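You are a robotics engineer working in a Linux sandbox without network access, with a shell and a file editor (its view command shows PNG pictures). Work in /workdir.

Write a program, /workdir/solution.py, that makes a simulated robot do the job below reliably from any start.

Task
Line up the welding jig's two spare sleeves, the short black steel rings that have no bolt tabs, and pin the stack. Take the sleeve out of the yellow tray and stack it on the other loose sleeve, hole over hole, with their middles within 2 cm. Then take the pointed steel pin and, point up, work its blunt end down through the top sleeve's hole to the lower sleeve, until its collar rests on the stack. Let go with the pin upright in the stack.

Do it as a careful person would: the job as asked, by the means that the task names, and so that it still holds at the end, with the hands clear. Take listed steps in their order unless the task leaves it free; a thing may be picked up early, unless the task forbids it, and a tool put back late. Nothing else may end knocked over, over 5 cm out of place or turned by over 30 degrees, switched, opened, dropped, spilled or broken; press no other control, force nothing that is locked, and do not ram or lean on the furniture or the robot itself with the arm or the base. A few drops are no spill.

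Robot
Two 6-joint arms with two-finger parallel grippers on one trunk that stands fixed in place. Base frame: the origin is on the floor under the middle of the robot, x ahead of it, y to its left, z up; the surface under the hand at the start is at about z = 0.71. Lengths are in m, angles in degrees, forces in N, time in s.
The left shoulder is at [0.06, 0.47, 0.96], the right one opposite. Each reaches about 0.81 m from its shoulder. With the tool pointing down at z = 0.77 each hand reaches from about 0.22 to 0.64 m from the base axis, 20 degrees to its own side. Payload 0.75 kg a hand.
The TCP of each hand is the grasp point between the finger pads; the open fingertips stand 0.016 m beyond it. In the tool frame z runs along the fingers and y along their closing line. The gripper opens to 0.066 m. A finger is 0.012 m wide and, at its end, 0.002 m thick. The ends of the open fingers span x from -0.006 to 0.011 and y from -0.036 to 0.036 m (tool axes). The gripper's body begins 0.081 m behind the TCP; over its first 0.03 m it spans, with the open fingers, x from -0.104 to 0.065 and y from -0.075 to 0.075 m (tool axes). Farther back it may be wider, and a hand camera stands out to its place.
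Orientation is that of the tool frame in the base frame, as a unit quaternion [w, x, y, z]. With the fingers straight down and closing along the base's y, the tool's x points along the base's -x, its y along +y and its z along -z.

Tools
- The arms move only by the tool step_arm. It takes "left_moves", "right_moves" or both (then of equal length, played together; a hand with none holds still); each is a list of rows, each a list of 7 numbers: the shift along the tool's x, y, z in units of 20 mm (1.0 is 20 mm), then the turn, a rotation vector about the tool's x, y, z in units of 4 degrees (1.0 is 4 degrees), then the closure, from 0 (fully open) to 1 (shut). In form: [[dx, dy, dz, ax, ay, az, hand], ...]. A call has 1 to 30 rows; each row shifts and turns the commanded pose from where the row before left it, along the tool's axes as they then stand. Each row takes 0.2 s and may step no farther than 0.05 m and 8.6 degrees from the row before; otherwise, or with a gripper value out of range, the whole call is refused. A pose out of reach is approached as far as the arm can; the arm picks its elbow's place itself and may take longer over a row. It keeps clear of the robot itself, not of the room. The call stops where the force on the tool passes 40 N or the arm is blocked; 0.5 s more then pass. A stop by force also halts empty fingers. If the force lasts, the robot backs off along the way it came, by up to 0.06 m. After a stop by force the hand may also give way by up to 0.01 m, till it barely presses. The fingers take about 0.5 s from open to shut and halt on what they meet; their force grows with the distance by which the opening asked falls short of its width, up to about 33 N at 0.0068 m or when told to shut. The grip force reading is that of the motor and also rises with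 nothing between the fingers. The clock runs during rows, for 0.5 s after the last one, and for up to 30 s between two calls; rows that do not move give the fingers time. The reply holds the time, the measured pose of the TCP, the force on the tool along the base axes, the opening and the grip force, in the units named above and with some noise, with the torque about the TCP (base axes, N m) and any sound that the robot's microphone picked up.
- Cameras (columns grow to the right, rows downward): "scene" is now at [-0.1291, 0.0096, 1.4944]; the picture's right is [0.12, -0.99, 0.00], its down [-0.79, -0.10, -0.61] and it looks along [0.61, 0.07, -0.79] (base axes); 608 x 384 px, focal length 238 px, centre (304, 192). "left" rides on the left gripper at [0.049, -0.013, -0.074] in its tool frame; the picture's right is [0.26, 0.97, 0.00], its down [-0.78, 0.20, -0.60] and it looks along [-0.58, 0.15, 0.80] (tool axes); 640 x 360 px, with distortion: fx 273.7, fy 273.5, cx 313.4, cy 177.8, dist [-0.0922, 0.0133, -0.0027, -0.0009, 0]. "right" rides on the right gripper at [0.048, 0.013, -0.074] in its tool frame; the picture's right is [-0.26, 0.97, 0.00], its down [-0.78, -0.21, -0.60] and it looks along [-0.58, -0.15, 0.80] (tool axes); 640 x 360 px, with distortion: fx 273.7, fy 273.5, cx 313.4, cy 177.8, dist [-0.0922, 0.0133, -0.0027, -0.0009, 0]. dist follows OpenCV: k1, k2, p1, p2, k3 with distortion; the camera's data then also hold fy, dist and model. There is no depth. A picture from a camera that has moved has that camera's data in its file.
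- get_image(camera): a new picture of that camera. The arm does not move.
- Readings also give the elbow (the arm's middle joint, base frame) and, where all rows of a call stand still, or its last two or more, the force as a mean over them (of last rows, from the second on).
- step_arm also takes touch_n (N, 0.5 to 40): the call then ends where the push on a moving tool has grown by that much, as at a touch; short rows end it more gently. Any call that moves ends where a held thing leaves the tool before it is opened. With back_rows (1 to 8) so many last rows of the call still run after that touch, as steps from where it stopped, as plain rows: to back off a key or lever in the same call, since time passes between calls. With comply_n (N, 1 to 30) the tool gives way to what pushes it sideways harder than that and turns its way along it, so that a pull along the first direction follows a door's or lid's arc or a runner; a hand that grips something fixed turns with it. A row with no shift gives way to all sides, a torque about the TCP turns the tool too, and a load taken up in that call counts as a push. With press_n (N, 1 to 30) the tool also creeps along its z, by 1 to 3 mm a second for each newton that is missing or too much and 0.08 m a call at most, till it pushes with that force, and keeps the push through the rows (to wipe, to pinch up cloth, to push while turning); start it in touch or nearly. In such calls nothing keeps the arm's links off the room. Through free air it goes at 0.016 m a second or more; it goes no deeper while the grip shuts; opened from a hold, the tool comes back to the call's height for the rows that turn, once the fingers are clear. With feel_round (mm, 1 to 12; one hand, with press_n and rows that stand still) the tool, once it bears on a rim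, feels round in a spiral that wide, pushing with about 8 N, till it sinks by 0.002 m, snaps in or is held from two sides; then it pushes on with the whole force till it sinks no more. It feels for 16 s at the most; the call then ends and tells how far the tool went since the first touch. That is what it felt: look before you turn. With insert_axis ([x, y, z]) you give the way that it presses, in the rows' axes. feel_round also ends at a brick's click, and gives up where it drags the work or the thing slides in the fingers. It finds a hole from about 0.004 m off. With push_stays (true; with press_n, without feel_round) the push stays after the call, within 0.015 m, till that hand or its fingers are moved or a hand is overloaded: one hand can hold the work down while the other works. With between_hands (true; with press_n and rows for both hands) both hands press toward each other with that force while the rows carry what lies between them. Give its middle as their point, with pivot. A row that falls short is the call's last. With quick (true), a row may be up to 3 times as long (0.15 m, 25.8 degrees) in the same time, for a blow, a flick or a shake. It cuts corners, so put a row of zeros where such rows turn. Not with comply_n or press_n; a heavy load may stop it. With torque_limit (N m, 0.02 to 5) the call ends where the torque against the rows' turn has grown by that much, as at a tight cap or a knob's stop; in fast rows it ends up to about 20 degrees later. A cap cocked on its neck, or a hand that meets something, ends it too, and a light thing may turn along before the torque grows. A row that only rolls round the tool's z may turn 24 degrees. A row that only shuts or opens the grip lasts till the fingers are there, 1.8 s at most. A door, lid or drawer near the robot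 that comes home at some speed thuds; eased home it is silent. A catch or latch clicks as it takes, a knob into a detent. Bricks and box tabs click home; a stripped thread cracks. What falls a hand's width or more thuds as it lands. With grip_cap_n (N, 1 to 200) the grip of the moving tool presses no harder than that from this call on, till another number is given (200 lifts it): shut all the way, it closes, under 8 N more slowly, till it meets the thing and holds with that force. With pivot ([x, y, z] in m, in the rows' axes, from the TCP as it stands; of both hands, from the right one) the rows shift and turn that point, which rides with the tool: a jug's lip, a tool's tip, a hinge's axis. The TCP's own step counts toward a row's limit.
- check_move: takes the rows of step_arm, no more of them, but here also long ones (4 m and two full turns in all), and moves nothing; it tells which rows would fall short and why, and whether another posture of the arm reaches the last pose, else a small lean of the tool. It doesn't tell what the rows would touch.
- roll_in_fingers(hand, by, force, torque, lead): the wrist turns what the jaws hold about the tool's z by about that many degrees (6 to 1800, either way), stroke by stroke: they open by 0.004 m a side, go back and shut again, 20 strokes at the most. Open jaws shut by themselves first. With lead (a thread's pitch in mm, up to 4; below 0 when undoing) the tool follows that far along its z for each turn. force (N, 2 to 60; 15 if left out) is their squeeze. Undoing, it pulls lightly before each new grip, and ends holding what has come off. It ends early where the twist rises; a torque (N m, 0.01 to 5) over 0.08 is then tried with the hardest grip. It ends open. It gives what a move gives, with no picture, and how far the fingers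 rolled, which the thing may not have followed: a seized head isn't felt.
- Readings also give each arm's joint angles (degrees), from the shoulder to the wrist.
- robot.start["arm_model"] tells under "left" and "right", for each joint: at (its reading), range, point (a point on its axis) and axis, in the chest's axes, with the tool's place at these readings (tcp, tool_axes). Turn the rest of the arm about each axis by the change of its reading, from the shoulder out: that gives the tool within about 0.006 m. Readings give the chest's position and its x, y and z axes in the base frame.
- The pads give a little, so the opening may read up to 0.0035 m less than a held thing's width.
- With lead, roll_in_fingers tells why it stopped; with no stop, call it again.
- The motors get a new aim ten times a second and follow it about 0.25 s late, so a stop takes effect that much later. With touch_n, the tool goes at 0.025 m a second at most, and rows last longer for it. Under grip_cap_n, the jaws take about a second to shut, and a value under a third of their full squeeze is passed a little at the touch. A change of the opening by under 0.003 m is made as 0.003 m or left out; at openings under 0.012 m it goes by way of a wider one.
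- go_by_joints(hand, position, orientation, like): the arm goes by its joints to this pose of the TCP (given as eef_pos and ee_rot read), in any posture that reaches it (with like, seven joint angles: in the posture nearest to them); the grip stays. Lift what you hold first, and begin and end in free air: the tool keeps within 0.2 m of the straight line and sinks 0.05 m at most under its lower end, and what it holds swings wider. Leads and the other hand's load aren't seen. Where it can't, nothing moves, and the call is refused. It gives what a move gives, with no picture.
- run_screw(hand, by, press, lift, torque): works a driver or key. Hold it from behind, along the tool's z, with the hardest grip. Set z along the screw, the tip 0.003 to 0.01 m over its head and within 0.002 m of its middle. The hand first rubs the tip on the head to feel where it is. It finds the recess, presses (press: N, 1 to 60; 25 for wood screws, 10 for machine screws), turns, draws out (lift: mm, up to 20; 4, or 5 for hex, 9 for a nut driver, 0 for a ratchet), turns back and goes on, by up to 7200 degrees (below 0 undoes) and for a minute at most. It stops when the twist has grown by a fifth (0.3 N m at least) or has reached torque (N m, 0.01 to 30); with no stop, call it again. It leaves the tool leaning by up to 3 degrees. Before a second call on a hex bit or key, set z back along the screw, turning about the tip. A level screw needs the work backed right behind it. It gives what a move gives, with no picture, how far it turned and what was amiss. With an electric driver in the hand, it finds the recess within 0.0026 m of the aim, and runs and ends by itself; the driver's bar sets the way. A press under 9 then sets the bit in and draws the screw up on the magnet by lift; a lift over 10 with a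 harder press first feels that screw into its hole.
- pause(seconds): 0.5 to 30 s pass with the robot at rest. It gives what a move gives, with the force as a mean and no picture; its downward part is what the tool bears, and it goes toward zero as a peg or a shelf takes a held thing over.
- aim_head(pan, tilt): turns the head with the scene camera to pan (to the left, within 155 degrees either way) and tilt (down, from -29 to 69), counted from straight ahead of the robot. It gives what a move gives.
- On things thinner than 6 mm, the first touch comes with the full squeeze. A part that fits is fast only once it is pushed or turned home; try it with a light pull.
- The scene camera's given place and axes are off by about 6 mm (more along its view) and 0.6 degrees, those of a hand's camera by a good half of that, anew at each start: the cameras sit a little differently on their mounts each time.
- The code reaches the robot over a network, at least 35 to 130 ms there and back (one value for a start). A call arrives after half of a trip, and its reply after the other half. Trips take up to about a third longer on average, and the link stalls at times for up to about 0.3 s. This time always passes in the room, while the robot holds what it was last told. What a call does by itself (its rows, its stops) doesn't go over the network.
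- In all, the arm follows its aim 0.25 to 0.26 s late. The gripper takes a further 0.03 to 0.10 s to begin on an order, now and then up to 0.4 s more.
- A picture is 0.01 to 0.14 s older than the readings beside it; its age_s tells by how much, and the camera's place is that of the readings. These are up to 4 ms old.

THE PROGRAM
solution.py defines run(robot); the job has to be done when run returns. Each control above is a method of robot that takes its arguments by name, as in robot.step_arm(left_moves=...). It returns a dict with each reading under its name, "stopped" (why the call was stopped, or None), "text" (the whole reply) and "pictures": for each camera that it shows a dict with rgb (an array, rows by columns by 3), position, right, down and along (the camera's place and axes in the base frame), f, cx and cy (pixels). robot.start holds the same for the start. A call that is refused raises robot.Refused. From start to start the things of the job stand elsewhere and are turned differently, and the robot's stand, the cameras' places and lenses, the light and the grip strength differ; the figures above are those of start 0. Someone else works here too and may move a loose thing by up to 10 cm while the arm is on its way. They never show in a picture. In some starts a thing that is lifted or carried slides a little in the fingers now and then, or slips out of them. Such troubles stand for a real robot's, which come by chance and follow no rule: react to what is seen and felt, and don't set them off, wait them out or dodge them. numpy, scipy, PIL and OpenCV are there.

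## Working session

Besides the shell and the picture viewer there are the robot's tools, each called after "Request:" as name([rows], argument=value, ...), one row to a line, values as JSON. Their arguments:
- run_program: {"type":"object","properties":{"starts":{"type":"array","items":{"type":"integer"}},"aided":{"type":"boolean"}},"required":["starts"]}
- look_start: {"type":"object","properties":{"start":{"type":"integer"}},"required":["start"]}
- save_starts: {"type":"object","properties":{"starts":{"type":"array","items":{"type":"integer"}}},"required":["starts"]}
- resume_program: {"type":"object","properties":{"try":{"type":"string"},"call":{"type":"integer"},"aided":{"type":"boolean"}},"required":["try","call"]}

Start 0 reads:
time: 0.0
left_eef_pos: [0.4223, 0.2325, 0.9231]
left_ee_rot: [-0.004, 0.0, 1.0, 0.003]
left_ft_force: [0.4, -0.1, -0.7]
left_wrist_torque: [0.01, 0.04, 0.0]
left_grip_width: 0.0659
left_finger_force: 0.2
left_joint angles: [33.3, 18.9, 0.0, 91.0, 0.0, 70.8, 33.2]
left_elbow: [0.1879, 0.386, 1.225]
right_eef_pos: [0.3955, -0.1351, 0.9673]
right_ee_rot: [-0.003, -0.001, 1.0, -0.005]
right_ft_force: [-0.9, 0.3, 0.6]
right_wrist_torque: [0.03, -0.03, 0.02]
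right_grip_width: 0.0659
right_finger_force: 0.0
right_joint angles: [45.0, 24.7, 0.0, 73.2, -0.2, 82.9, 44.9]
right_elbow: [0.187, -0.3431, 1.208]
chest position: [0.0, 0.0001, 0.9599]
chest axes: [[1.0, 0.0, 0.0], [0.0, 1.0, 0.0], [0.0, 0.0, 1.0]]
head pan, tilt: [7.0, 52.3]
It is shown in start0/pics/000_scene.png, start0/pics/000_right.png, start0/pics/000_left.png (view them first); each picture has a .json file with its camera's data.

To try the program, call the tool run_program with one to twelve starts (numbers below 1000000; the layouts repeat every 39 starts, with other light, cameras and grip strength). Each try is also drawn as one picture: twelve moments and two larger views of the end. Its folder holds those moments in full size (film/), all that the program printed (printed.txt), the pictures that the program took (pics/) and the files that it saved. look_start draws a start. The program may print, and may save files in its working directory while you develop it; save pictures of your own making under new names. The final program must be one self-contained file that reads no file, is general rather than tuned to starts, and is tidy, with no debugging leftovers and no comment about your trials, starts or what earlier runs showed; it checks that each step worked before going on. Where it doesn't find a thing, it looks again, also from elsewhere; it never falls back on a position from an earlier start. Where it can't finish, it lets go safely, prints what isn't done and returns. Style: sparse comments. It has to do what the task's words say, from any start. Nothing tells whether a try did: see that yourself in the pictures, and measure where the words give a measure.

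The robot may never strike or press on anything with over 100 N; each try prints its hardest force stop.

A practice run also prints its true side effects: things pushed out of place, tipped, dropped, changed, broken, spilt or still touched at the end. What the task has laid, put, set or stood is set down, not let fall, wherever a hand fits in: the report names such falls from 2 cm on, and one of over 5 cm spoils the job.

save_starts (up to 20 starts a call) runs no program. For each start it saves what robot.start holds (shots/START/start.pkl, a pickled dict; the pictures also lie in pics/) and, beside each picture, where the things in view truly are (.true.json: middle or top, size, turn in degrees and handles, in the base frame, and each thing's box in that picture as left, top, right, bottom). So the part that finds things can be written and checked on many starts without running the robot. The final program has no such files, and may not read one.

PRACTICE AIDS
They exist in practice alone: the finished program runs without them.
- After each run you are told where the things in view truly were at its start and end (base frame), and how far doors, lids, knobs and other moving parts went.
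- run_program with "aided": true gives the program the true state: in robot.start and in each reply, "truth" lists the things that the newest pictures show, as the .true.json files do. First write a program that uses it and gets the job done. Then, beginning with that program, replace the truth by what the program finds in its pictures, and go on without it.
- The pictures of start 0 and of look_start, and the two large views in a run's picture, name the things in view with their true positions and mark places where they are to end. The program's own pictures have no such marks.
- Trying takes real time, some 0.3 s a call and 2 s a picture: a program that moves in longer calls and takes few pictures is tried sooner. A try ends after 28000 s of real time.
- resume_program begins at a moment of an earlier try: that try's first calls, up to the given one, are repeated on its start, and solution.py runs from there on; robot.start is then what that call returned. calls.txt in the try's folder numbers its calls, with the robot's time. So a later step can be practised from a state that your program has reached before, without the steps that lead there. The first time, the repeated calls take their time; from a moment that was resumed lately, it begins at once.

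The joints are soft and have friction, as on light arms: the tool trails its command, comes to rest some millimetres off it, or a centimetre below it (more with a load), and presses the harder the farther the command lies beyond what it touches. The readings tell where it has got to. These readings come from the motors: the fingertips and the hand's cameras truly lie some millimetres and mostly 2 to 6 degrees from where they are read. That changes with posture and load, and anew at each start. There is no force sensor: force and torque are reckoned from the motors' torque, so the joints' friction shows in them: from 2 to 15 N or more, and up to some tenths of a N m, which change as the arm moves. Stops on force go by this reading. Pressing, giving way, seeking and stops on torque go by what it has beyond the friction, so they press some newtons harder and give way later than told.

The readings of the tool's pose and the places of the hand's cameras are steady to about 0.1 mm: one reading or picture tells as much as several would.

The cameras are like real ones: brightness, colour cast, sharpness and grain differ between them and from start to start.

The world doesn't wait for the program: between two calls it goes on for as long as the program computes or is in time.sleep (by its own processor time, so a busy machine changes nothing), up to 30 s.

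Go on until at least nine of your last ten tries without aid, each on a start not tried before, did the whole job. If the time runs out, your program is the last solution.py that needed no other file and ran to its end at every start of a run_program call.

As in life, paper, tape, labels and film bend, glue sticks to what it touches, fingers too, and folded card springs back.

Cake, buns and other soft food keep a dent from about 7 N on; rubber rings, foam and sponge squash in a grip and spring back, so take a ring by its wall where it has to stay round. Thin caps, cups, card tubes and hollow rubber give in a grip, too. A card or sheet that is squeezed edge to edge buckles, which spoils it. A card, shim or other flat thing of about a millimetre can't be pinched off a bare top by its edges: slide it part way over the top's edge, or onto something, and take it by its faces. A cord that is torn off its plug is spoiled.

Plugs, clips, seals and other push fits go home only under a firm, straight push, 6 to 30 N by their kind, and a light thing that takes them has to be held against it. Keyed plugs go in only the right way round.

```bash
cd /workdir; ls -laR . | head -50; cat start0/pics/*.json; nproc; python3 -V; pip list 2>/dev/null
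```

```text
.:
total 16
drwxr-xr-x  4 agent agent 4096 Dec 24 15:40 .
drwxr-xr-x 22 root  root  4096 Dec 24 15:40 ..
drwxr-xr-x  2 agent agent 4096 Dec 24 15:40 pics
drwxr-xr-x  3 agent agent 4096 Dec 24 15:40 start0

./pics:
total 8
drwxr-xr-x 2 agent agent 4096 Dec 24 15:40 .
drwxr-xr-x 4 agent agent 4096 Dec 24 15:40 ..

./start0:
total 12
drwxr-xr-x 3 agent agent 4096 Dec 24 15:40 .
drwxr-xr-x 4 agent agent 4096 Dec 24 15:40 ..
drwxr-xr-x 2 agent agent 4096 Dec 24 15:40 pics

./start0/pics:
total 880
drwxr-xr-x 2 agent agent   4096 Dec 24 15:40 .
drwxr-xr-x 3 agent agent   4096 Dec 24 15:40 ..
-rw-r--r-- 1 agent agent    277 Jan  1  1970 000_left.json
-rw-r--r-- 1 agent agent 258607 Jan  1  1970 000_left.png
-rw-r--r-- 1 agent agent    280 Jan  1  1970 000_right.json
-rw-r--r-- 1 agent agent 253796 Jan  1  1970 000_right.png
-rw-r--r-- 1 agent agent    199 Jan  1  1970 000_scene.json
-rw-r--r-- 1 agent agent 363289 Jan  1  1970 000_scene.png
{"position": [0.3737, 0.2185, 0.9971], "right": [-0.2551, 0.967, 0.0068], "down": [0.7807, 0.2017, 0.5914], "along": [0.5705, 0.1562, -0.8063], "f": 273.7, "cx": 313.4, "cy": 177.8, "fy": 273.5, "dist": [-0.0922, 0.0133, -0.0027, -0.0009, 0], "model": "radial", "age_s": 0.041}{"position": [0.3476, -0.1208, 1.0411], "right": [0.255, 0.9669, -0.0127], "down": [0.7791, -0.1977, 0.5949], "along": [0.5727, -0.1615, -0.8037], "f": 273.7, "cx": 313.4, "cy": 177.8, "fy": 273.5, "dist": [-0.0922, 0.0133, -0.0027, -0.0009, 0], "model": "radial", "age_s": 0.045}{"position": [-0.1291, 0.0096, 1.4944], "right": [0.1218, -0.9926, 0.0], "down": [-0.7852, -0.0964, -0.6117], "along": [0.6072, 0.0745, -0.7911], "f": 237.6, "cx": 304.0, "cy": 192.0, "age_s": 0.032}2
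Python 3.13.15
```

View /workdir/start0/pics/000_scene.png

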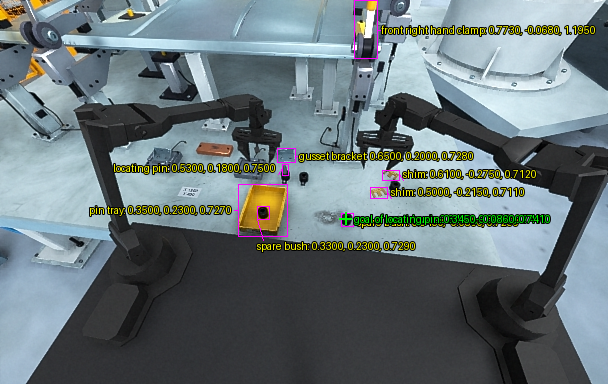

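View /workdir/start0/pics/000_left.png

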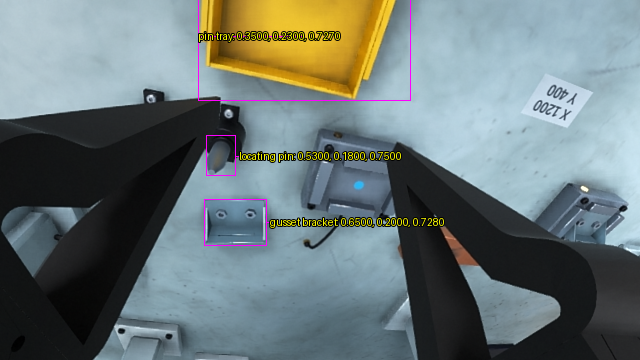

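View /workdir/start0/pics/000_right.png

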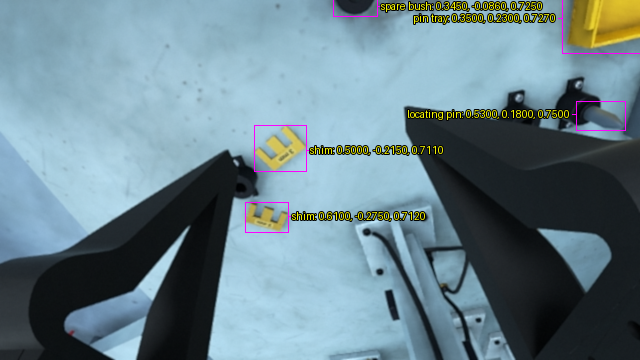

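Request:
save_starts(starts=[0,1,2,3,4,5,6,7,8,9,10,11,12,13,14,15,16,17,18,19])

```text
shots/0: start.pkl, pics/000_scene.true.json, pics/000_right.true.json, pics/000_left.true.json
shots/1: start.pkl, pics/000_scene.true.json, pics/000_right.true.json, pics/000_left.true.json
shots/2: start.pkl, pics/000_scene.true.json, pics/000_right.true.json, pics/000_left.true.json
shots/3: start.pkl, pics/000_scene.true.json, pics/000_right.true.json, pics/000_left.true.json
shots/4: start.pkl, pics/000_scene.true.json, pics/000_right.true.json, pics/000_left.true.json
shots/5: start.pkl, pics/000_scene.true.json, pics/000_right.true.json, pics/000_left.true.json
shots/6: start.pkl, pics/000_scene.true.json, pics/000_right.true.json, pics/000_left.true.json
shots/7: start.pkl, pics/000_scene.true.json, pics/000_right.true.json, pics/000_left.true.json
shots/8: start.pkl, pics/000_scene.true.json, pics/000_right.true.json, pics/000_left.true.json
shots/9: start.pkl, pics/000_scene.true.json, pics/000_right.true.json, pics/000_left.true.json
shots/10: start.pkl, pics/000_scene.true.json, pics/000_right.true.json, pics/000_left.true.json
shots/11: start.pkl, pics/000_scene.true.json, pics/000_right.true.json, pics/000_left.true.json
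shots/12: start.pkl, pics/000_scene.true.json, pics/000_right.true.json, pics/000_left.true.json
shots/13: start.pkl, pics/000_scene.true.json, pics/000_right.true.json, pics/000_left.true.json
shots/14: start.pkl, pics/000_scene.true.json, pics/000_right.true.json, pics/000_left.true.json
shots/15: start.pkl, pics/000_scene.true.json, pics/000_right.true.json, pics/000_left.true.json
shots/16: start.pkl, pics/000_scene.true.json, pics/000_right.true.json, pics/000_left.true.json
shots/17: start.pkl, pics/000_scene.true.json, pics/000_right.true.json, pics/000_left.true.json
shots/18: start.pkl, pics/000_scene.true.json, pics/000_right.true.json, pics/000_left.true.json
shots/19: start.pkl, pics/000_scene.true.json, pics/000_right.true.json, pics/000_left.true.json
```

Request:
look_start(start=1)

```text
time: 0.0
left_eef_pos: [0.3423, 0.2402, 0.9774]
left_ee_rot: [-0.004, 0.001, 1.0, 0.004]
left_ft_force: [0.6, -0.4, -0.3]
left_wrist_torque: [-0.01, 0.0, 0.04]
left_grip_width: 0.066
left_finger_force: 0.0
left_joint angles: [39.1, 3.4, 0.0, 101.9, 0.0, 75.5, 39.0]
left_elbow: [0.12, 0.421, 1.256]
right_eef_pos: [0.2848, -0.0541, 1.0103]
right_ee_rot: [-0.003, 0.0, 1.0, -0.005]
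right_ft_force: [-0.6, 1.0, 0.3]
right_wrist_torque: [0.03, 0.02, 0.0]
right_grip_width: 0.066
right_finger_force: 0.2
right_joint angles: [61.6, 23.8, 0.0, 66.3, 0.0, 90.6, 61.5]
right_elbow: [0.1429, -0.3158, 1.2111]
chest position: [0.0001, -0.0, 0.9599]
chest axes: [[1.0, -0.0002, 0.0], [0.0002, 1.0, 0.0], [0.0, 0.0, 1.0]]
head pan, tilt: [8.8, 42.4]
pictures: runs/002_start1/pics/000_scene.png, runs/002_start1/pics/000_right.png, runs/002_start1/pics/000_left.png
```

Request:
save_starts(starts=[20,21,22,23,24,25,26,27,28,29,30,31,32,33,34,35,36,37,38,39])

```text
shots/20: start.pkl, pics/000_scene.true.json, pics/000_right.true.json, pics/000_left.true.json
shots/21: start.pkl, pics/000_scene.true.json, pics/000_right.true.json, pics/000_left.true.json
shots/22: start.pkl, pics/000_scene.true.json, pics/000_right.true.json, pics/000_left.true.json
shots/23: start.pkl, pics/000_scene.true.json, pics/000_right.true.json, pics/000_left.true.json
shots/24: start.pkl, pics/000_scene.true.json, pics/000_right.true.json, pics/000_left.true.json
shots/25: start.pkl, pics/000_scene.true.json, pics/000_right.true.json, pics/000_left.true.json
shots/26: start.pkl, pics/000_scene.true.json, pics/000_right.true.json, pics/000_left.true.json
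shots/27: start.pkl, pics/000_scene.true.json, pics/000_right.true.json, pics/000_left.true.json
shots/28: start.pkl, pics/000_scene.true.json, pics/000_right.true.json, pics/000_left.true.json
shots/29: start.pkl, pics/000_scene.true.json, pics/000_right.true.json, pics/000_left.true.json
shots/30: start.pkl, pics/000_scene.true.json, pics/000_right.true.json, pics/000_left.true.json
shots/31: start.pkl, pics/000_scene.true.json, pics/000_right.true.json, pics/000_left.true.json
shots/32: start.pkl, pics/000_scene.true.json, pics/000_right.true.json, pics/000_left.true.json
shots/33: start.pkl, pics/000_scene.true.json, pics/000_right.true.json, pics/000_left.true.json
shots/34: start.pkl, pics/000_scene.true.json, pics/000_right.true.json, pics/000_left.true.json
shots/35: start.pkl, pics/000_scene.true.json, pics/000_right.true.json, pics/000_left.true.json
shots/36: start.pkl, pics/000_scene.true.json, pics/000_right.true.json, pics/000_left.true.json
shots/37: start.pkl, pics/000_scene.true.json, pics/000_right.true.json, pics/000_left.true.json
shots/38: start.pkl, pics/000_scene.true.json, pics/000_right.true.json, pics/000_left.true.json
shots/39: start.pkl, pics/000_scene.true.json, pics/000_right.true.json, pics/000_left.true.json
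```

```bash
cd /workdir; ls shots/0 shots/0/pics; cat shots/0/pics/000_scene.true.json; echo; python3 -c "
import pickle
d=pickle.load(open('shots/0/start.pkl','rb'))
for k,v in d.items():
    if k=='pictures':
        for c,p in v.items(): print(c,{a:(b if a!='rgb' else b.shape) for a,b in p.items()})
    else: print(k,repr(v))
import cv2,scipy,numpy;print(cv2.__version__,scipy.__version__,numpy.__version__)
"; python3 -c "import matplotlib; print(matplotlib.__version__)"; free -g
```

```text
shots/0:
pics
start.pkl

shots/0/pics:
000_left.json
000_left.png
000_left.true.json
000_right.json
000_right.png
000_right.true.json
000_scene.json
000_scene.png
000_scene.true.json
{"time_s": 0.0, "things": [{"name": "spare bush", "centre": [0.33, 0.23, 0.729], "size": [0.04, 0.04, 0.03], "yaw": -90.0, "tilt": 0, "foot_top_z": [0.714, 0.744], "box": [257, 206, 269, 219]}, {"name": "spare bush", "centre": [0.345, -0.086, 0.725], "size": [0.04, 0.04, 0.03], "yaw": -35.0, "tilt": 0, "foot_top_z": [0.71, 0.74], "box": [341, 213, 353, 226]}, {"name": "locating pin", "centre": [0.53, 0.18, 0.75], "size": [0.026, 0.026, 0.08], "yaw": -90.0, "tilt": 0, "foot_top_z": [0.71, 0.79], "box": [282, 164, 288, 175]}, {"name": "pin tray", "centre": [0.35, 0.23, 0.727], "size": [0.152, 0.2, 0.035], "yaw": -90.0, "tilt": 0, "foot_top_z": [0.71, 0.745], "box": [238, 184, 287, 236]}, {"name": "shim", "centre": [0.5, -0.215, 0.711], "size": [0.06, 0.04, 0.003], "yaw": -65.0, "tilt": 0, "foot_top_z": [0.71, 0.713], "box": [370, 187, 387, 198]}, {"name": "gusset bracket", "centre": [0.65, 0.2, 0.728], "size": [0.08, 0.05, 0.036], "yaw": -78.0, "tilt": 0, "foot_top_z": [0.71, 0.746], "box": [277, 148, 295, 162]}, {"name": "shim", "centre": [0.61, -0.275, 0.712], "size": [0.06, 0.04, 0.005], "yaw": -125.0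, "tilt": 0, "foot_top_z": [0.71, 0.715], "box": [382, 170, 399, 180]}, {"name": "front right hand clamp", "centre": [0.773, -0.068, 1.195], "handles": [[0.747, -0.071, 1.31]], "moves": "turns", "axis": [0.09, -1.0, 0.0], "pivot": [0.701, -0.075, 1.175], "now": -0.0, "shut_open": [0.0, 75.0], "box": [354, 0, 377, 58]}]}
stopped None
text 'time: 0.0\nleft_eef_pos: [0.4223, 0.2325, 0.9231]\nleft_ee_rot: [-0.004, 0.0, 1.0, 0.003]\nleft_ft_force: [0.4, -0.1, -0.7]\nleft_wrist_torque: [0.01, 0.04, 0.0]\nleft_grip_width: 0.0659\nleft_finger_force: 0.2\nleft_joint angles: [33.3, 18.9, 0.0, 91.0, 0.0, 70.8, 33.2]\nleft_elbow: [0.1879, 0.386, 1.225]\nright_eef_pos: [0.3955, -0.1351, 0.9673]\nright_ee_rot: [-0.003, -0.001, 1.0, -0.005]\nright_ft_force: [-0.9, 0.3, 0.6]\nright_wrist_torque: [0.03, -0.03, 0.02]\nright_grip_width: 0.0659\nright_finger_force: 0.0\nright_joint angles: [45.0, 24.7, 0.0, 73.2, -0.2, 82.9, 44.9]\nright_elbow: [0.187, -0.3431, 1.208]\nchest position: [0.0, 0.0001, 0.9599]\nchest axes: [[1.0, 0.0, 0.0], [0.0, 1.0, 0.0], [0.0, 0.0, 1.0]]\nhead pan, tilt: [7.0, 52.3]'
time 0.0
left_eef_pos [0.4223, 0.2325, 0.9231]
left_ee_rot [-0.004, 0.0, 1.0, 0.003]
left_ft_force [0.4, -0.1, -0.7]
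left_wrist_torque [0.01, 0.04, 0.0]
left_grip_width 0.0659
left_finger_force 0.2
left_joint angles [33.3, 18.9, 0.0, 91.0, 0.0, 70.8, 33.2]
left_elbow [0.1879, 0.386, 1.225]
right_eef_pos [0.3955, -0.1351, 0.9673]
right_ee_rot [-0.003, -0.001, 1.0, -0.005]
right_ft_force [-0.9, 0.3, 0.6]
right_wrist_torque [0.03, -0.03, 0.02]
right_grip_width 0.0659
right_finger_force 0.0
right_joint angles [45.0, 24.7, 0.0, 73.2, -0.2, 82.9, 44.9]
right_elbow [0.187, -0.3431, 1.208]
chest position [0.0, 0.0001, 0.9599]
chest axes [[1.0, 0.0, 0.0], [0.0, 1.0, 0.0], [0.0, 0.0, 1.0]]
head pan, tilt [7.0, 52.3]
scene {'position': array([-0.1291,  0.0096,  1.4944]), 'right': array([ 0.1218, -0.9926,  0.    ]), 'down': array([-0.7852, -0.0964, -0.6117]), 'along': array([ 0.6072,  0.0745, -0.7911]), 'f': 237.6, 'cx': 304.0, 'cy': 192.0, 'age_s': 0.032, 'rgb': (384, 608, 3)}
right {'position': array([ 0.3476, -0.1208,  1.0411]), 'right': array([ 0.255 ,  0.9669, -0.0127]), 'down': array([ 0.7791, -0.1977,  0.5949]), 'along': array([ 0.5727, -0.1615, -0.8037]), 'f': 273.7, 'cx': 313.4, 'cy': 177.8, 'fy': 273.5, 'dist': array([-0.0922,  0.0133, -0.0027, -0.0009,  0.    ]), 'model': 'radial', 'age_s': 0.045, 'rgb': (360, 640, 3)}
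left {'position': array([0.3737, 0.2185, 0.9971]), 'right': array([-0.2551,  0.967 ,  0.0068]), 'down': array([0.7807, 0.2017, 0.5914]), 'along': array([ 0.5705,  0.1562, -0.8063]), 'f': 273.7, 'cx': 313.4, 'cy': 177.8, 'fy': 273.5, 'dist': array([-0.0922,  0.0133, -0.0027, -0.0009,  0.    ]), 'model': 'radial', 'age_s': 0.041, 'rgb': (360, 640, 3)}
arm_model {'left': {'at': [33.25, 18.86, 0.0, 90.98, 0.02, 70.83, 33.18], 'range': [[-175.0, 175.0], [-104.0, 70.0], [0.0, 0.0], [2.0, 178.0], [-175.0, 175.0], [-105.0, 126.0], [-175.0, 175.0]], 'point': [[0.06, 0.47, -0.048], [0.06, 0.47, 0.0], [0.06, 0.47, 0.0], [0.1882, 0.3859, 0.2646], [0.3456, 0.2828, 0.1968], [0.4242, 0.2312, 0.1628], [0.4232, 0.2318, 0.0581]], 'axis': [[0.0, 0.0, -1.0], [0.5483, 0.8363, 0.0], [0.0, 0.0, 0.0], [0.5483, 0.8363, 0.0], [-0.7866, 0.5158, 0.3394], [0.5482, 0.8363, -0.0003], [0.0099, -0.0061, 0.9999]], 'slides': [False, False, False, False, False, False, False], 'tcp': [0.4223, 0.2324, -0.0369], 'tool_axes': [[-1.0, 0.0004, 0.0091], [0.0004, 1.0, 0.0061], [-0.0091, 0.0061, -0.9999]]}, 'right': {'at': [45.02, 24.66, 0.0, 73.15, -0.16, 82.9, 44.91], 'range': [[-175.0, 175.0], [-104.0, 70.0], [0.0, 0.0], [2.0, 178.0], [-175.0, 175.0], [-105.0, 126.0], [-175.0, 175.0]], 'point': [[0.06, -0.47, -0.048], [0.06, -0.47, 0.0], [0.06, -0.47, 0.0], [0.1867, -0.3432, 0.2478], [0.3268, -0.203, 0.2206], [0.3968, -0.133, 0.207], [0.3961, -0.1341, 0.1023]], 'axis': [[0.0, 0.0, 1.0], [-0.7073, 0.7069, 0.0], [0.0, 0.0, 0.0], [-0.7073, 0.7069, 0.0], [0.7003, 0.7008, -0.1359], [-0.7076, 0.7066, -0.0028], [-0.0068, -0.0108, -0.9999]], 'slides': [False, False, False, False, False, False, False], 'tcp': [0.3955, -0.1351, 0.0073], 'tool_axes': [[-1.0, -0.0014, 0.006], [-0.0014, 0.9999, -0.0108], [-0.006, -0.0108, -0.9999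]]}}
4.12.0 1.16.1 2.3.5
               total        used        free      shared  buff/cache   available
Mem:               3           0           3           0           0           3
Swap:              0           0           0Traceback (most recent call last):
  File "<string>", line 1, in <module>
    import matplotlib; print(matplotlib.__version__)
    ^^^^^^^^^^^^^^^^^
ModuleNotFoundError: No module named 'matplotlib'
```

View /workdir/runs/002_start1/pics/000_scene.png

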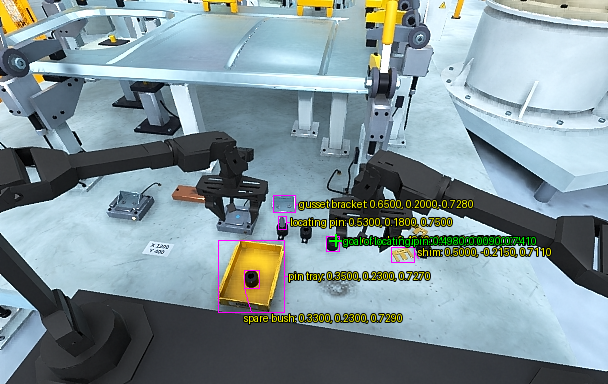

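```bash
cd /workdir; python3 -c "
import json,pickle
for s in range(40):
    d=pickle.load(open(f'shots/{s}/start.pkl','rb'))
    T={}
    for c in ('scene','left','right'):
        for t in json.load(open(f'shots/{s}/pics/000_{c}.true.json'))['things']:
            T[(t['name'],tuple(t['centre']))]=t
    print(s,' | '.join(f\"{k[0][:9]} {k[1]} {t.get('yaw')}\" for k,t in T.items() if k[0] in('spare bush','locating pin','pin tray')))
    print('    ',d['left_eef_pos'],d['right_eef_pos'],d['head pan, tilt'],d['scene']['position'],d['scene']['f'],d['left']['f'],d['arm_model']['left']['point'][1], set(k[0] for k in T)-{'spare bush','locating pin','pin tray','shim','gusset bracket'})
"
```

```text
0 spare bus (0.33, 0.23, 0.729) -90.0 | spare bus (0.345, -0.086, 0.725) -35.0 | locating  (0.53, 0.18, 0.75) -90.0 | pin tray (0.35, 0.23, 0.727) -90.0Traceback (most recent call last):
  File "<string>", line 10, in <module>
    print('    ',d['left_eef_pos'],d['right_eef_pos'],d['head pan, tilt'],d['scene']['position'],d['scene']['f'],d['left']['f'],d['arm_model']['left']['point'][1], set(k[0] for k in T)-{'spare bush','locating pin','pin tray','shim','gusset bracket'})
                                                                          ~^^^^^^^^^
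KeyError: 'scene'
```

```bash
cd /workdir; mkdir -p v; python3 -c "
import cv2,numpy as np
ims=[cv2.imread(f'shots/{s}/pics/000_scene.png') for s in range(12)]
cv2.imwrite('v/a.png',np.vstack([np.hstack(ims[i*3:i*3+3]) for i in range(4)]))
im=cv2.imread('shots/1/pics/000_scene.png')[160:330,170:450]
cv2.imwrite('v/b.png',cv2.resize(im,None,fx=5,fy=5,interpolation=cv2.INTER_CUBIC))
"
```

```text
(no output)
```

View /workdir/v/a.png

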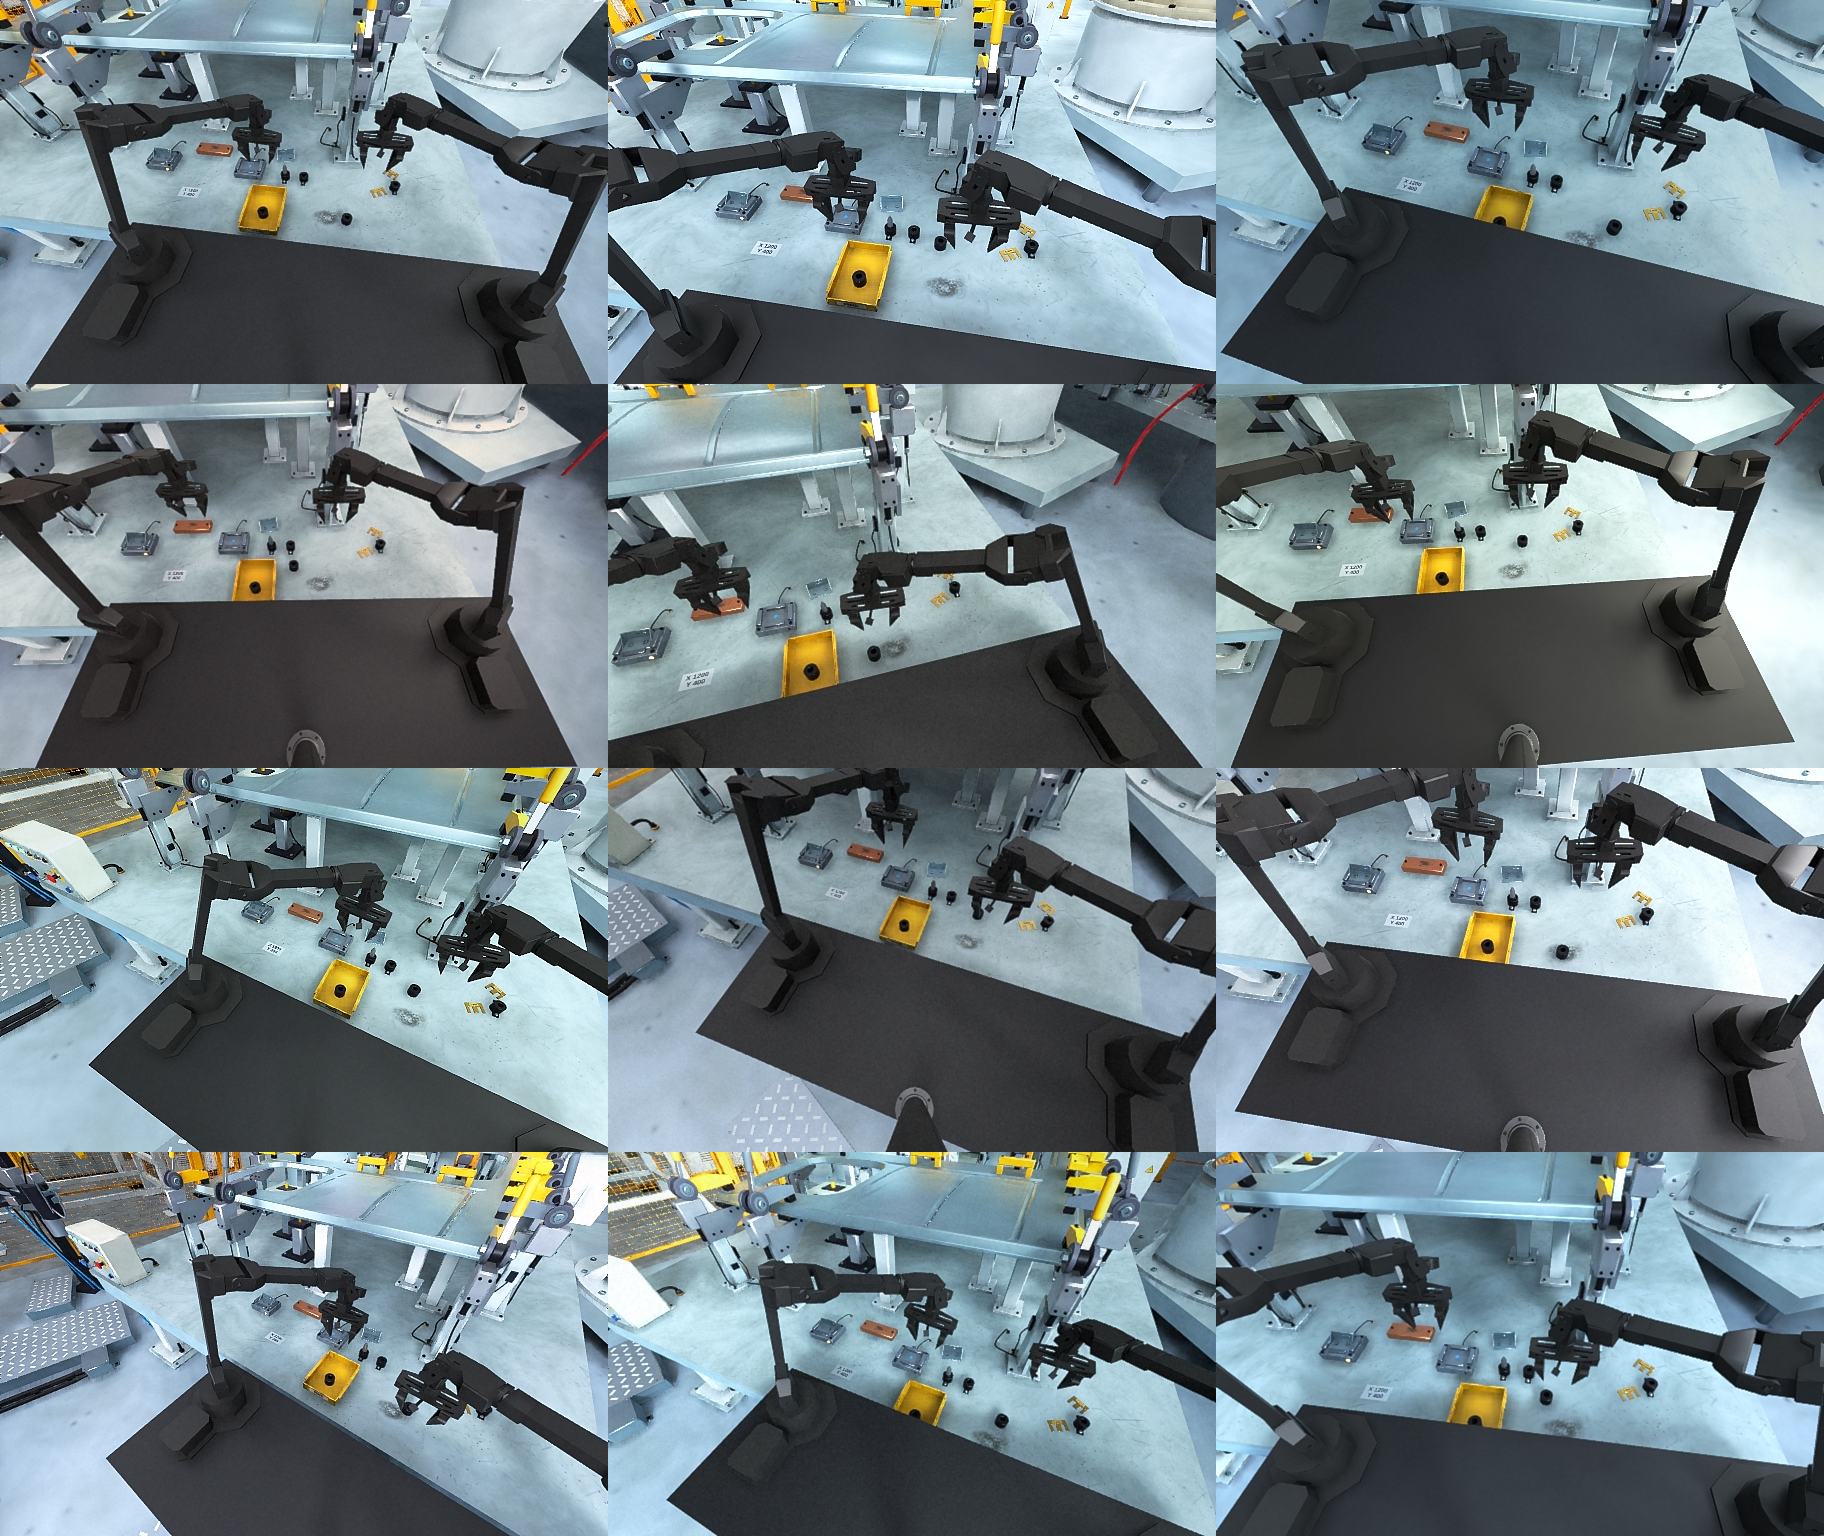

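View /workdir/v/b.png

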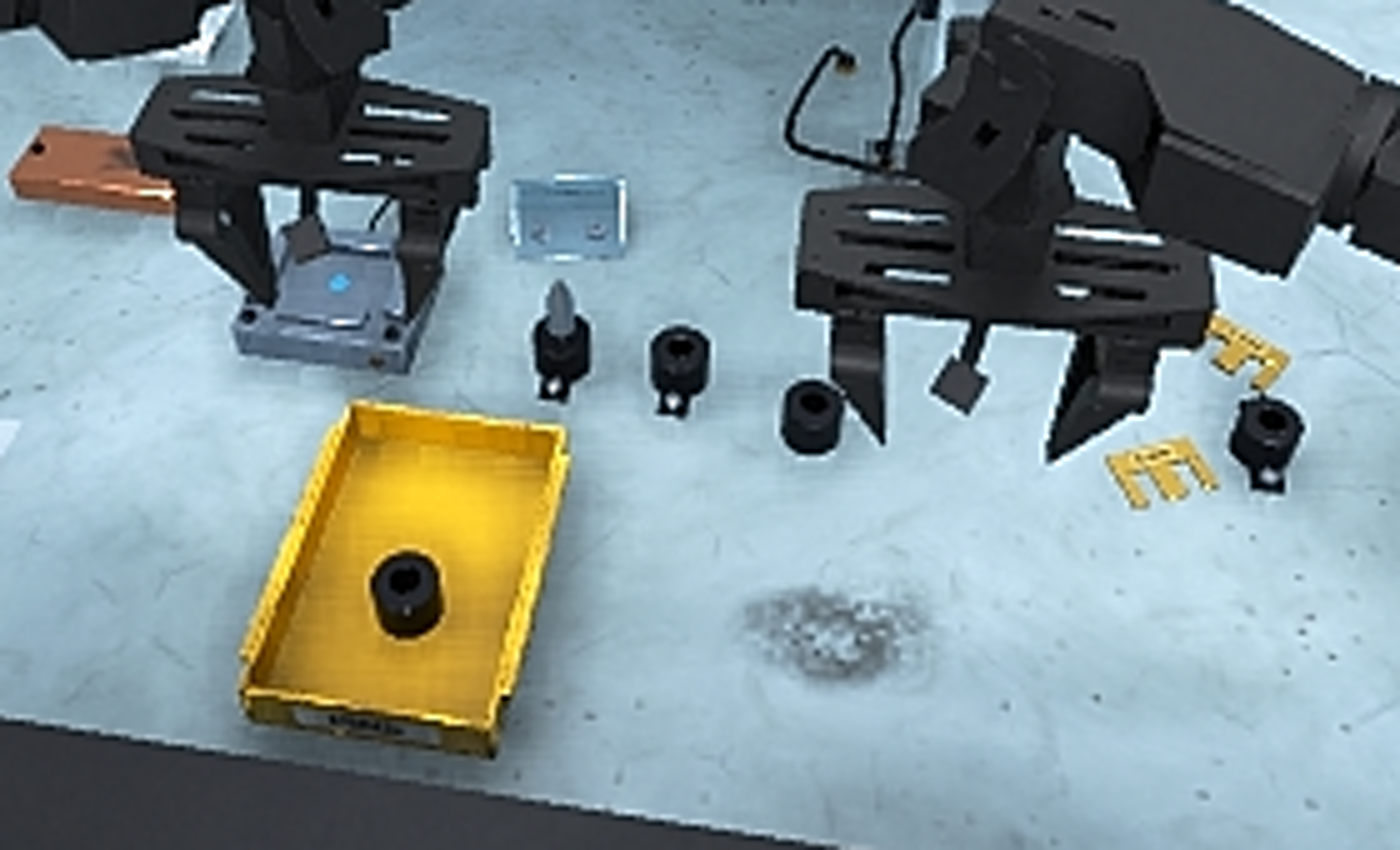

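```bash
cd /workdir; python3 -c "
import json,pickle
for s in range(40):
    d=pickle.load(open(f'shots/{s}/start.pkl','rb'))
    T={}
    for c in ('scene','left','right'):
        for t in json.load(open(f'shots/{s}/pics/000_{c}.true.json'))['things']:
            T[(t['name'],tuple(t['centre']))]=t
    P=d['pictures']
    print(s,' | '.join(f\"{k[0][:5]} {k[1]} {t.get('yaw')}\" for k,t in T.items() if k[0] in('spare bush','locating pin','pin tray')))
    print('    ',d['left_eef_pos'],d['head pan, tilt'],P['scene']['position'],P['scene']['f'],P['left']['f'],d['arm_model']['left']['point'][1],d['chest position'], set(k[0] for k in T)-{'spare bush','locating pin','pin tray','shim','gusset bracket','front right hand clamp'})
"
```

```text
0 spare (0.33, 0.23, 0.729) -90.0 | spare (0.345, -0.086, 0.725) -35.0 | locat (0.53, 0.18, 0.75) -90.0 | pin t (0.35, 0.23, 0.727) -90.0
     [0.4223, 0.2325, 0.9231] [7.0, 52.3] [-0.1291  0.0096  1.4944] 237.6 273.7 [0.06, 0.47, 0.0] [0.0, 0.0001, 0.9599] set()
1 spare (0.33, 0.23, 0.729) -90.0 | spare (0.498, 0.009, 0.725) -25.0 | locat (0.53, 0.18, 0.75) -90.0 | pin t (0.35, 0.23, 0.727) -90.0
     [0.3423, 0.2402, 0.9774] [8.8, 42.4] [-0.1205  0.0134  1.5087] 300.3 273.7 [0.06, 0.47, 0.0] [0.0001, -0.0, 0.9599] set()
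2 spare (0.23, 0.18, 0.729) -90.0 | spare (0.312, -0.146, 0.725) -78.0 | locat (0.43, 0.13, 0.75) -90.0 | pin t (0.25, 0.18, 0.727) -90.0
     [0.3663, 0.202, 0.9977] [15.1, 55.9] [-0.1352  0.0195  1.4897] 289.0 273.7 [0.06, 0.47, 0.0] [-0.0001, -0.0001, 0.9601] set()
3 spare (0.28, 0.18, 0.729) -90.0 | spare (0.379, 0.036, 0.725) 108.0 | locat (0.48, 0.13, 0.75) -90.0 | pin t (0.3, 0.18, 0.727) -90.0
     [0.4661, 0.3697, 0.9325] [-1.5, 58.8] [-0.136  -0.0018  1.486 ] 229.5 273.7 [0.06, 0.47, 0.0] [0.0001, -0.0001, 0.9599] set()
4 spare (0.28, 0.18, 0.729) -90.0 | spare (0.294, -0.003, 0.725) -58.0 | locat (0.48, 0.13, 0.75) -90.0 | pin t (0.3, 0.18, 0.727) -90.0
     [0.4014, 0.3235, 0.937] [-14.3, 47.5] [-0.1264 -0.0205  1.5012] 282.3 273.7 [0.06, 0.47, 0.0] [-0.0002, 0.0001, 0.9599] set()
5 spare (0.28, 0.23, 0.729) -90.0 | spare (0.423, -0.058, 0.725) -35.0 | locat (0.48, 0.18, 0.75) -90.0 | pin t (0.3, 0.23, 0.727) -90.0
     [0.3825, 0.3055, 0.9336] [-4.3, 61.1] [-0.139  -0.005   1.4832] 246.9 273.7 [0.06, 0.47, 0.0] [-0.0002, -0.0, 0.9602] set()
6 spare (0.33, 0.13, 0.729) -90.0 | spare (0.46, -0.107, 0.725) 0.0 | locat (0.53, 0.08, 0.75) -90.0 | pin t (0.35, 0.13, 0.727) -90.0
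     [0.3937, 0.1406, 0.9708] [27.7, 52.3] [-0.1375  0.0364  1.4944] 246.3 273.7 [0.06, 0.47, 0.0] [-0.0001, 0.0002, 0.96] set()
7 spare (0.33, 0.23, 0.729) -90.0 | spare (0.481, -0.022, 0.725) -132.0 | locat (0.53, 0.18, 0.75) -90.0 | pin t (0.35, 0.23, 0.727) -90.0
     [0.4797, 0.3139, 0.9633] [19.5, 64.0] [-0.1462  0.0215  1.4798] 239.8 273.7 [0.06, 0.47, 0.0] [0.0001, 0.0, 0.9599] set()
8 spare (0.28, 0.18, 0.729) -90.0 | spare (0.295, -0.057, 0.725) -23.0 | locat (0.48, 0.13, 0.75) -90.0 | pin t (0.3, 0.18, 0.727) -90.0
     [0.3676, 0.1988, 1.0058] [8.2, 63.0] [-0.1419  0.0094  1.481 ] 273.1 273.7 [0.06, 0.47, 0.0] [0.0001, 0.0001, 0.9598] set()
9 spare (0.38, 0.28, 0.729) -90.0 | spare (0.432, -0.01, 0.725) 140.0 | locat (0.58, 0.23, 0.75) -90.0 | pin t (0.4, 0.28, 0.727) -90.0
     [0.4002, 0.2743, 0.9549] [34.9, 46.5] [-0.138   0.0481  1.5027] 245.3 273.7 [0.06, 0.47, 0.0] [0.0001, -0.0, 0.96] set()
10 spare (0.23, 0.18, 0.729) -90.0 | spare (0.333, -0.088, 0.725) 24.0 | locat (0.43, 0.13, 0.75) -90.0 | pin t (0.25, 0.18, 0.727) -90.0
     [0.3668, 0.2005, 0.9537] [23.8, 47.5] [-0.1309  0.0337  1.5013] 254.2 273.7 [0.06, 0.47, 0.0] [-0.0, -0.0001, 0.96] set()
11 spare (0.23, 0.18, 0.729) -90.0 | spare (0.344, -0.012, 0.725) -77.0 | locat (0.43, 0.13, 0.75) -90.0 | pin t (0.25, 0.18, 0.727) -90.0
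     [0.3606, 0.3031, 0.9837] [7.3, 48.9] [-0.1258  0.0104  1.4992] 298.2 273.7 [0.06, 0.47, 0.0] [-0.0001, -0.0001, 0.96] set()
12 spare (0.23, 0.18, 0.729) -90.0 | spare (0.332, -0.025, 0.725) 84.0 | locat (0.43, 0.13, 0.75) -90.0 | pin t (0.25, 0.18, 0.727) -90.0
     [0.3852, 0.2692, 0.9574] [0.9, 66.3] [-1.4560e-01  1.0000e-03  1.4773e+00] 276.5 273.7 [0.06, 0.47, 0.0] [0.0001, 0.0002, 0.9599] set()
13 spare (0.23, 0.13, 0.729) -90.0 | spare (0.228, -0.082, 0.725) -116.0 | locat (0.43, 0.08, 0.75) -90.0 | pin t (0.25, 0.13, 0.727) -90.0
     [0.3665, 0.2013, 1.0303] [-6.4, 54.2] [-0.1312 -0.0085  1.4918] 298.6 273.7 [0.06, 0.47, 0.0] [-0.0, 0.0, 0.9599] set()
14 spare (0.28, 0.23, 0.729) -90.0 | spare (0.36, -0.058, 0.725) -121.0 | locat (0.48, 0.18, 0.75) -90.0 | pin t (0.3, 0.23, 0.727) -90.0
     [0.4409, 0.2495, 0.9208] [25.2, 46.3] [-0.1308  0.036   1.503 ] 247.2 273.7 [0.06, 0.47, 0.0] [-0.0, 0.0, 0.96] set()
15 spare (0.28, 0.23, 0.729) -90.0 | spare (0.306, -0.03, 0.725) 135.0 | locat (0.48, 0.18, 0.75) -90.0 | pin t (0.3, 0.23, 0.727) -90.0
     [0.3837, 0.3567, 0.9908] [21.0, 46.1] [-0.1282  0.0302  1.5032] 277.8 273.7 [0.06, 0.47, 0.0] [0.0001, -0.0, 0.9602] set()
16 spare (0.33, 0.23, 0.729) -90.0 | spare (0.434, -0.074, 0.725) 101.0 | locat (0.53, 0.18, 0.75) -90.0 | pin t (0.35, 0.23, 0.727) -90.0
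     [0.3493, 0.2303, 0.9659] [-0.9, 53.8] [-1.3030e-01 -1.1000e-03  1.4924e+00] 313.3 273.7 [0.06, 0.47, 0.0] [0.0001, 0.0, 0.9601] set()
17 spare (0.28, 0.23, 0.729) -90.0 | spare (0.273, 0.044, 0.725) -144.0 | locat (0.48, 0.18, 0.75) -90.0 | pin t (0.3, 0.23, 0.727) -90.0
     [0.3684, 0.3526, 0.9527] [-8.6, 46.8] [-0.1241 -0.0126  1.5021] 254.3 273.7 [0.06, 0.47, 0.0] [-0.0001, 0.0001, 0.9599] set()
18 spare (0.33, 0.23, 0.729) -90.0 | spare (0.31, 0.065, 0.725) -171.0 | locat (0.53, 0.18, 0.75) -90.0 | pin t (0.35, 0.23, 0.727) -90.0
     [0.364, 0.3911, 1.0314] [-9.6, 60.4] [-0.1388 -0.0115  1.484 ] 294.7 273.7 [0.06, 0.47, 0.0] [0.0, 0.0001, 0.96] set()
19 spare (0.23, 0.18, 0.729) -90.0 | spare (0.344, -0.161, 0.725) -139.0 | locat (0.43, 0.13, 0.75) -90.0 | pin t (0.25, 0.18, 0.727) -90.0
     [0.3775, 0.18, 0.9984] [3.3, 57.6] [-0.1346  0.0042  1.4875] 268.6 273.7 [0.06, 0.47, 0.0] [-0.0001, -0.0001, 0.96] set()
20 spare (0.33, 0.18, 0.729) -90.0 | spare (0.41, 0.067, 0.725) 176.0 | locat (0.53, 0.13, 0.75) -90.0 | pin t (0.35, 0.18, 0.727) -90.0
     [0.3378, 0.2881, 1.0201] [3.6, 48.9] [-0.1253  0.0052  1.4992] 309.5 273.7 [0.06, 0.47, 0.0] [0.0001, 0.0001, 0.9601] set()
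21 spare (0.33, 0.23, 0.729) -90.0 | spare (0.39, 0.034, 0.725) 34.0 | locat (0.53, 0.18, 0.75) -90.0 | pin t (0.35, 0.23, 0.727) -90.0
     [0.3475, 0.2331, 1.0249] [-9.1, 48.5] [-0.1258 -0.013   1.4998] 284.0 273.7 [0.06, 0.47, 0.0] [-0.0002, 0.0001, 0.96] set()
22 spare (0.33, 0.23, 0.729) -90.0 | spare (0.334, 0.011, 0.725) -36.0 | locat (0.53, 0.18, 0.75) -90.0 | pin t (0.35, 0.23, 0.727) -90.0
     [0.4197, 0.3965, 1.0281] [-9.5, 62.1] [-0.141  -0.0111  1.482 ] 291.9 273.7 [0.06, 0.47, 0.0] [0.0001, -0.0002, 0.96] set()
23 spare (0.43, 0.23, 0.729) -90.0 | spare (0.421, -0.059, 0.725) 48.0 | locat (0.63, 0.18, 0.75) -90.0 | pin t (0.45, 0.23, 0.727) -90.0
     [0.4436, 0.3163, 1.0202] [3.3, 40.8] [-0.1182  0.0052  1.5113] 310.8 273.7 [0.06, 0.47, 0.0] [0.0, -0.0001, 0.9598] set()
24 spare (0.33, 0.23, 0.729) -90.0 | spare (0.425, -0.087, 0.725) -15.0 | locat (0.53, 0.18, 0.75) -90.0 | pin t (0.35, 0.23, 0.727) -90.0
     [0.3618, 0.2103, 1.0128] [13.1, 59.0] [-0.1381  0.016   1.4857] 302.7 273.7 [0.06, 0.47, 0.0] [-0.0, -0.0001, 0.9601] set()
25 spare (0.33, 0.18, 0.729) -90.0 | spare (0.421, -0.009, 0.725) -154.0 | locat (0.53, 0.13, 0.75) -90.0 | pin t (0.35, 0.18, 0.727) -90.0
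     [0.414, 0.2398, 0.9456] [7.5, 59.5] [-0.1374  0.0092  1.4852] 270.3 273.7 [0.06, 0.47, 0.0] [-0.0001, 0.0001, 0.9598] set()
26 spare (0.28, 0.18, 0.729) -90.0 | spare (0.428, -0.074, 0.725) 43.0 | locat (0.48, 0.13, 0.75) -90.0 | pin t (0.3, 0.18, 0.727) -90.0
     [0.3668, 0.2016, 0.9988] [7.0, 46.8] [-0.1237  0.0102  1.5023] 293.6 273.7 [0.06, 0.47, 0.0] [0.0001, -0.0001, 0.9601] set()
27 spare (0.23, 0.13, 0.729) -90.0 | spare (0.343, -0.086, 0.725) -3.0 | locat (0.43, 0.08, 0.75) -90.0 | pin t (0.25, 0.13, 0.727) -90.0
     [0.377, 0.1808, 0.9942] [26.1, 55.4] [-0.1396  0.033   1.4903] 277.3 273.7 [0.06, 0.47, 0.0] [-0.0001, -0.0001, 0.96] set()
28 spare (0.28, 0.18, 0.729) -90.0 | spare (0.338, -0.166, 0.725) 19.0 | locat (0.48, 0.13, 0.75) -90.0 | pin t (0.3, 0.18, 0.727) -90.0
     [0.3925, 0.1441, 0.932] [-5.2, 52.7] [-0.1293 -0.007   1.4939] 238.4 273.7 [0.06, 0.47, 0.0] [0.0001, -0.0, 0.9599] set()
29 spare (0.33, 0.23, 0.729) -90.0 | spare (0.432, -0.066, 0.725) -74.0 | locat (0.53, 0.18, 0.75) -90.0 | pin t (0.35, 0.23, 0.727) -90.0
     [0.4113, 0.2648, 1.0243] [-5.8, 42.7] [-0.1201 -0.0088  1.5084] 227.9 273.7 [0.06, 0.47, 0.0] [-0.0, 0.0001, 0.96] set()
30 spare (0.38, 0.08, 0.729) -90.0 | spare (0.364, -0.138, 0.725) 109.0 | locat (0.58, 0.03, 0.75) -90.0 | pin t (0.4, 0.08, 0.727) -90.0
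     [0.4018, 0.116, 0.9555] [-21.7, 60.8] [-0.1432 -0.0254  1.4836] 282.4 273.7 [0.06, 0.47, 0.0] [0.0001, -0.0, 0.9599] set()
31 spare (0.28, 0.13, 0.729) -90.0 | spare (0.376, -0.005, 0.725) 55.0 | locat (0.48, 0.08, 0.75) -90.0 | pin t (0.3, 0.13, 0.727) -90.0
     [0.4488, 0.3297, 0.9573] [-14.8, 68.8] [-0.1509 -0.0147  1.4747] 241.9 273.7 [0.06, 0.47, 0.0] [0.0001, -0.0, 0.9601] set()
32 spare (0.33, 0.03, 0.729) -90.0 | spare (0.378, -0.109, 0.725) 85.0 | locat (0.53, -0.02, 0.75) -90.0 | pin t (0.35, 0.03, 0.727) -90.0
     [0.409, 0.0836, 0.9367] [-1.7, 60.3] [-0.1378 -0.002   1.4841] 234.3 273.7 [0.06, 0.47, 0.0] [-0.0, 0.0001, 0.9598] set()
33 spare (0.38, 0.28, 0.729) -90.0 | spare (0.352, -0.008, 0.725) 172.0 | locat (0.58, 0.23, 0.75) -90.0 | pin t (0.4, 0.28, 0.727) -90.0
     [0.3663, 0.2728, 0.9643] [33.5, 58.3] [-0.1472  0.0395  1.4867] 311.2 273.7 [0.06, 0.47, 0.0] [0.0001, 0.0001, 0.9599] set()
34 spare (0.28, 0.18, 0.729) -90.0 | spare (0.418, -0.077, 0.725) -77.0 | locat (0.48, 0.13, 0.75) -90.0 | pin t (0.3, 0.18, 0.727) -90.0
     [0.419, 0.2688, 0.9539] [18.1, 46.2] [-0.1268  0.0262  1.5031] 291.5 273.7 [0.06, 0.47, 0.0] [-0.0001, -0.0, 0.9603] set()
35 spare (0.33, 0.13, 0.729) -90.0 | spare (0.326, -0.031, 0.725) 111.0 | locat (0.53, 0.08, 0.75) -90.0 | pin t (0.35, 0.13, 0.727) -90.0
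     [0.3803, 0.1745, 0.9771] [24.5, 60.9] [-0.1448  0.0284  1.4834] 264.3 273.7 [0.06, 0.47, 0.0] [0.0, -0.0, 0.9598] set()
36 spare (0.38, 0.28, 0.729) -90.0 | spare (0.507, -0.038, 0.725) 158.0 | locat (0.58, 0.23, 0.75) -90.0 | pin t (0.4, 0.28, 0.727) -90.0
     [0.3782, 0.2485, 1.0292] [3.0, 50.6] [-0.127   0.0042  1.4968] 309.5 273.7 [0.06, 0.47, 0.0] [-0.0, 0.0001, 0.96] set()
37 spare (0.28, 0.13, 0.729) -90.0 | spare (0.287, -0.068, 0.725) 101.0 | locat (0.48, 0.08, 0.75) -90.0 | pin t (0.3, 0.13, 0.727) -90.0
     [0.4072, 0.2397, 0.9686] [7.5, 51.8] [-0.1288  0.0104  1.4951] 233.5 273.7 [0.06, 0.47, 0.0] [0.0001, -0.0001, 0.96] set()
38 spare (0.28, 0.08, 0.729) -90.0 | spare (0.331, -0.033, 0.725) -105.0 | locat (0.48, 0.03, 0.75) -90.0 | pin t (0.3, 0.08, 0.727) -90.0
     [0.4373, 0.2393, 0.9833] [-2.2, 52.8] [-0.1292 -0.0029  1.4938] 245.7 273.7 [0.06, 0.47, 0.0] [0.0001, 0.0, 0.96] set()
39 spare (0.33, 0.23, 0.729) -90.0 | spare (0.345, -0.086, 0.725) -35.0 | locat (0.53, 0.18, 0.75) -90.0 | pin t (0.35, 0.23, 0.727) -90.0
     [0.3419, 0.2414, 1.0173] [17.2, 45.7] [-0.126   0.025   1.5038] 251.2 273.7 [0.06, 0.47, 0.0] [-0.0, 0.0001, 0.9599] set()
```

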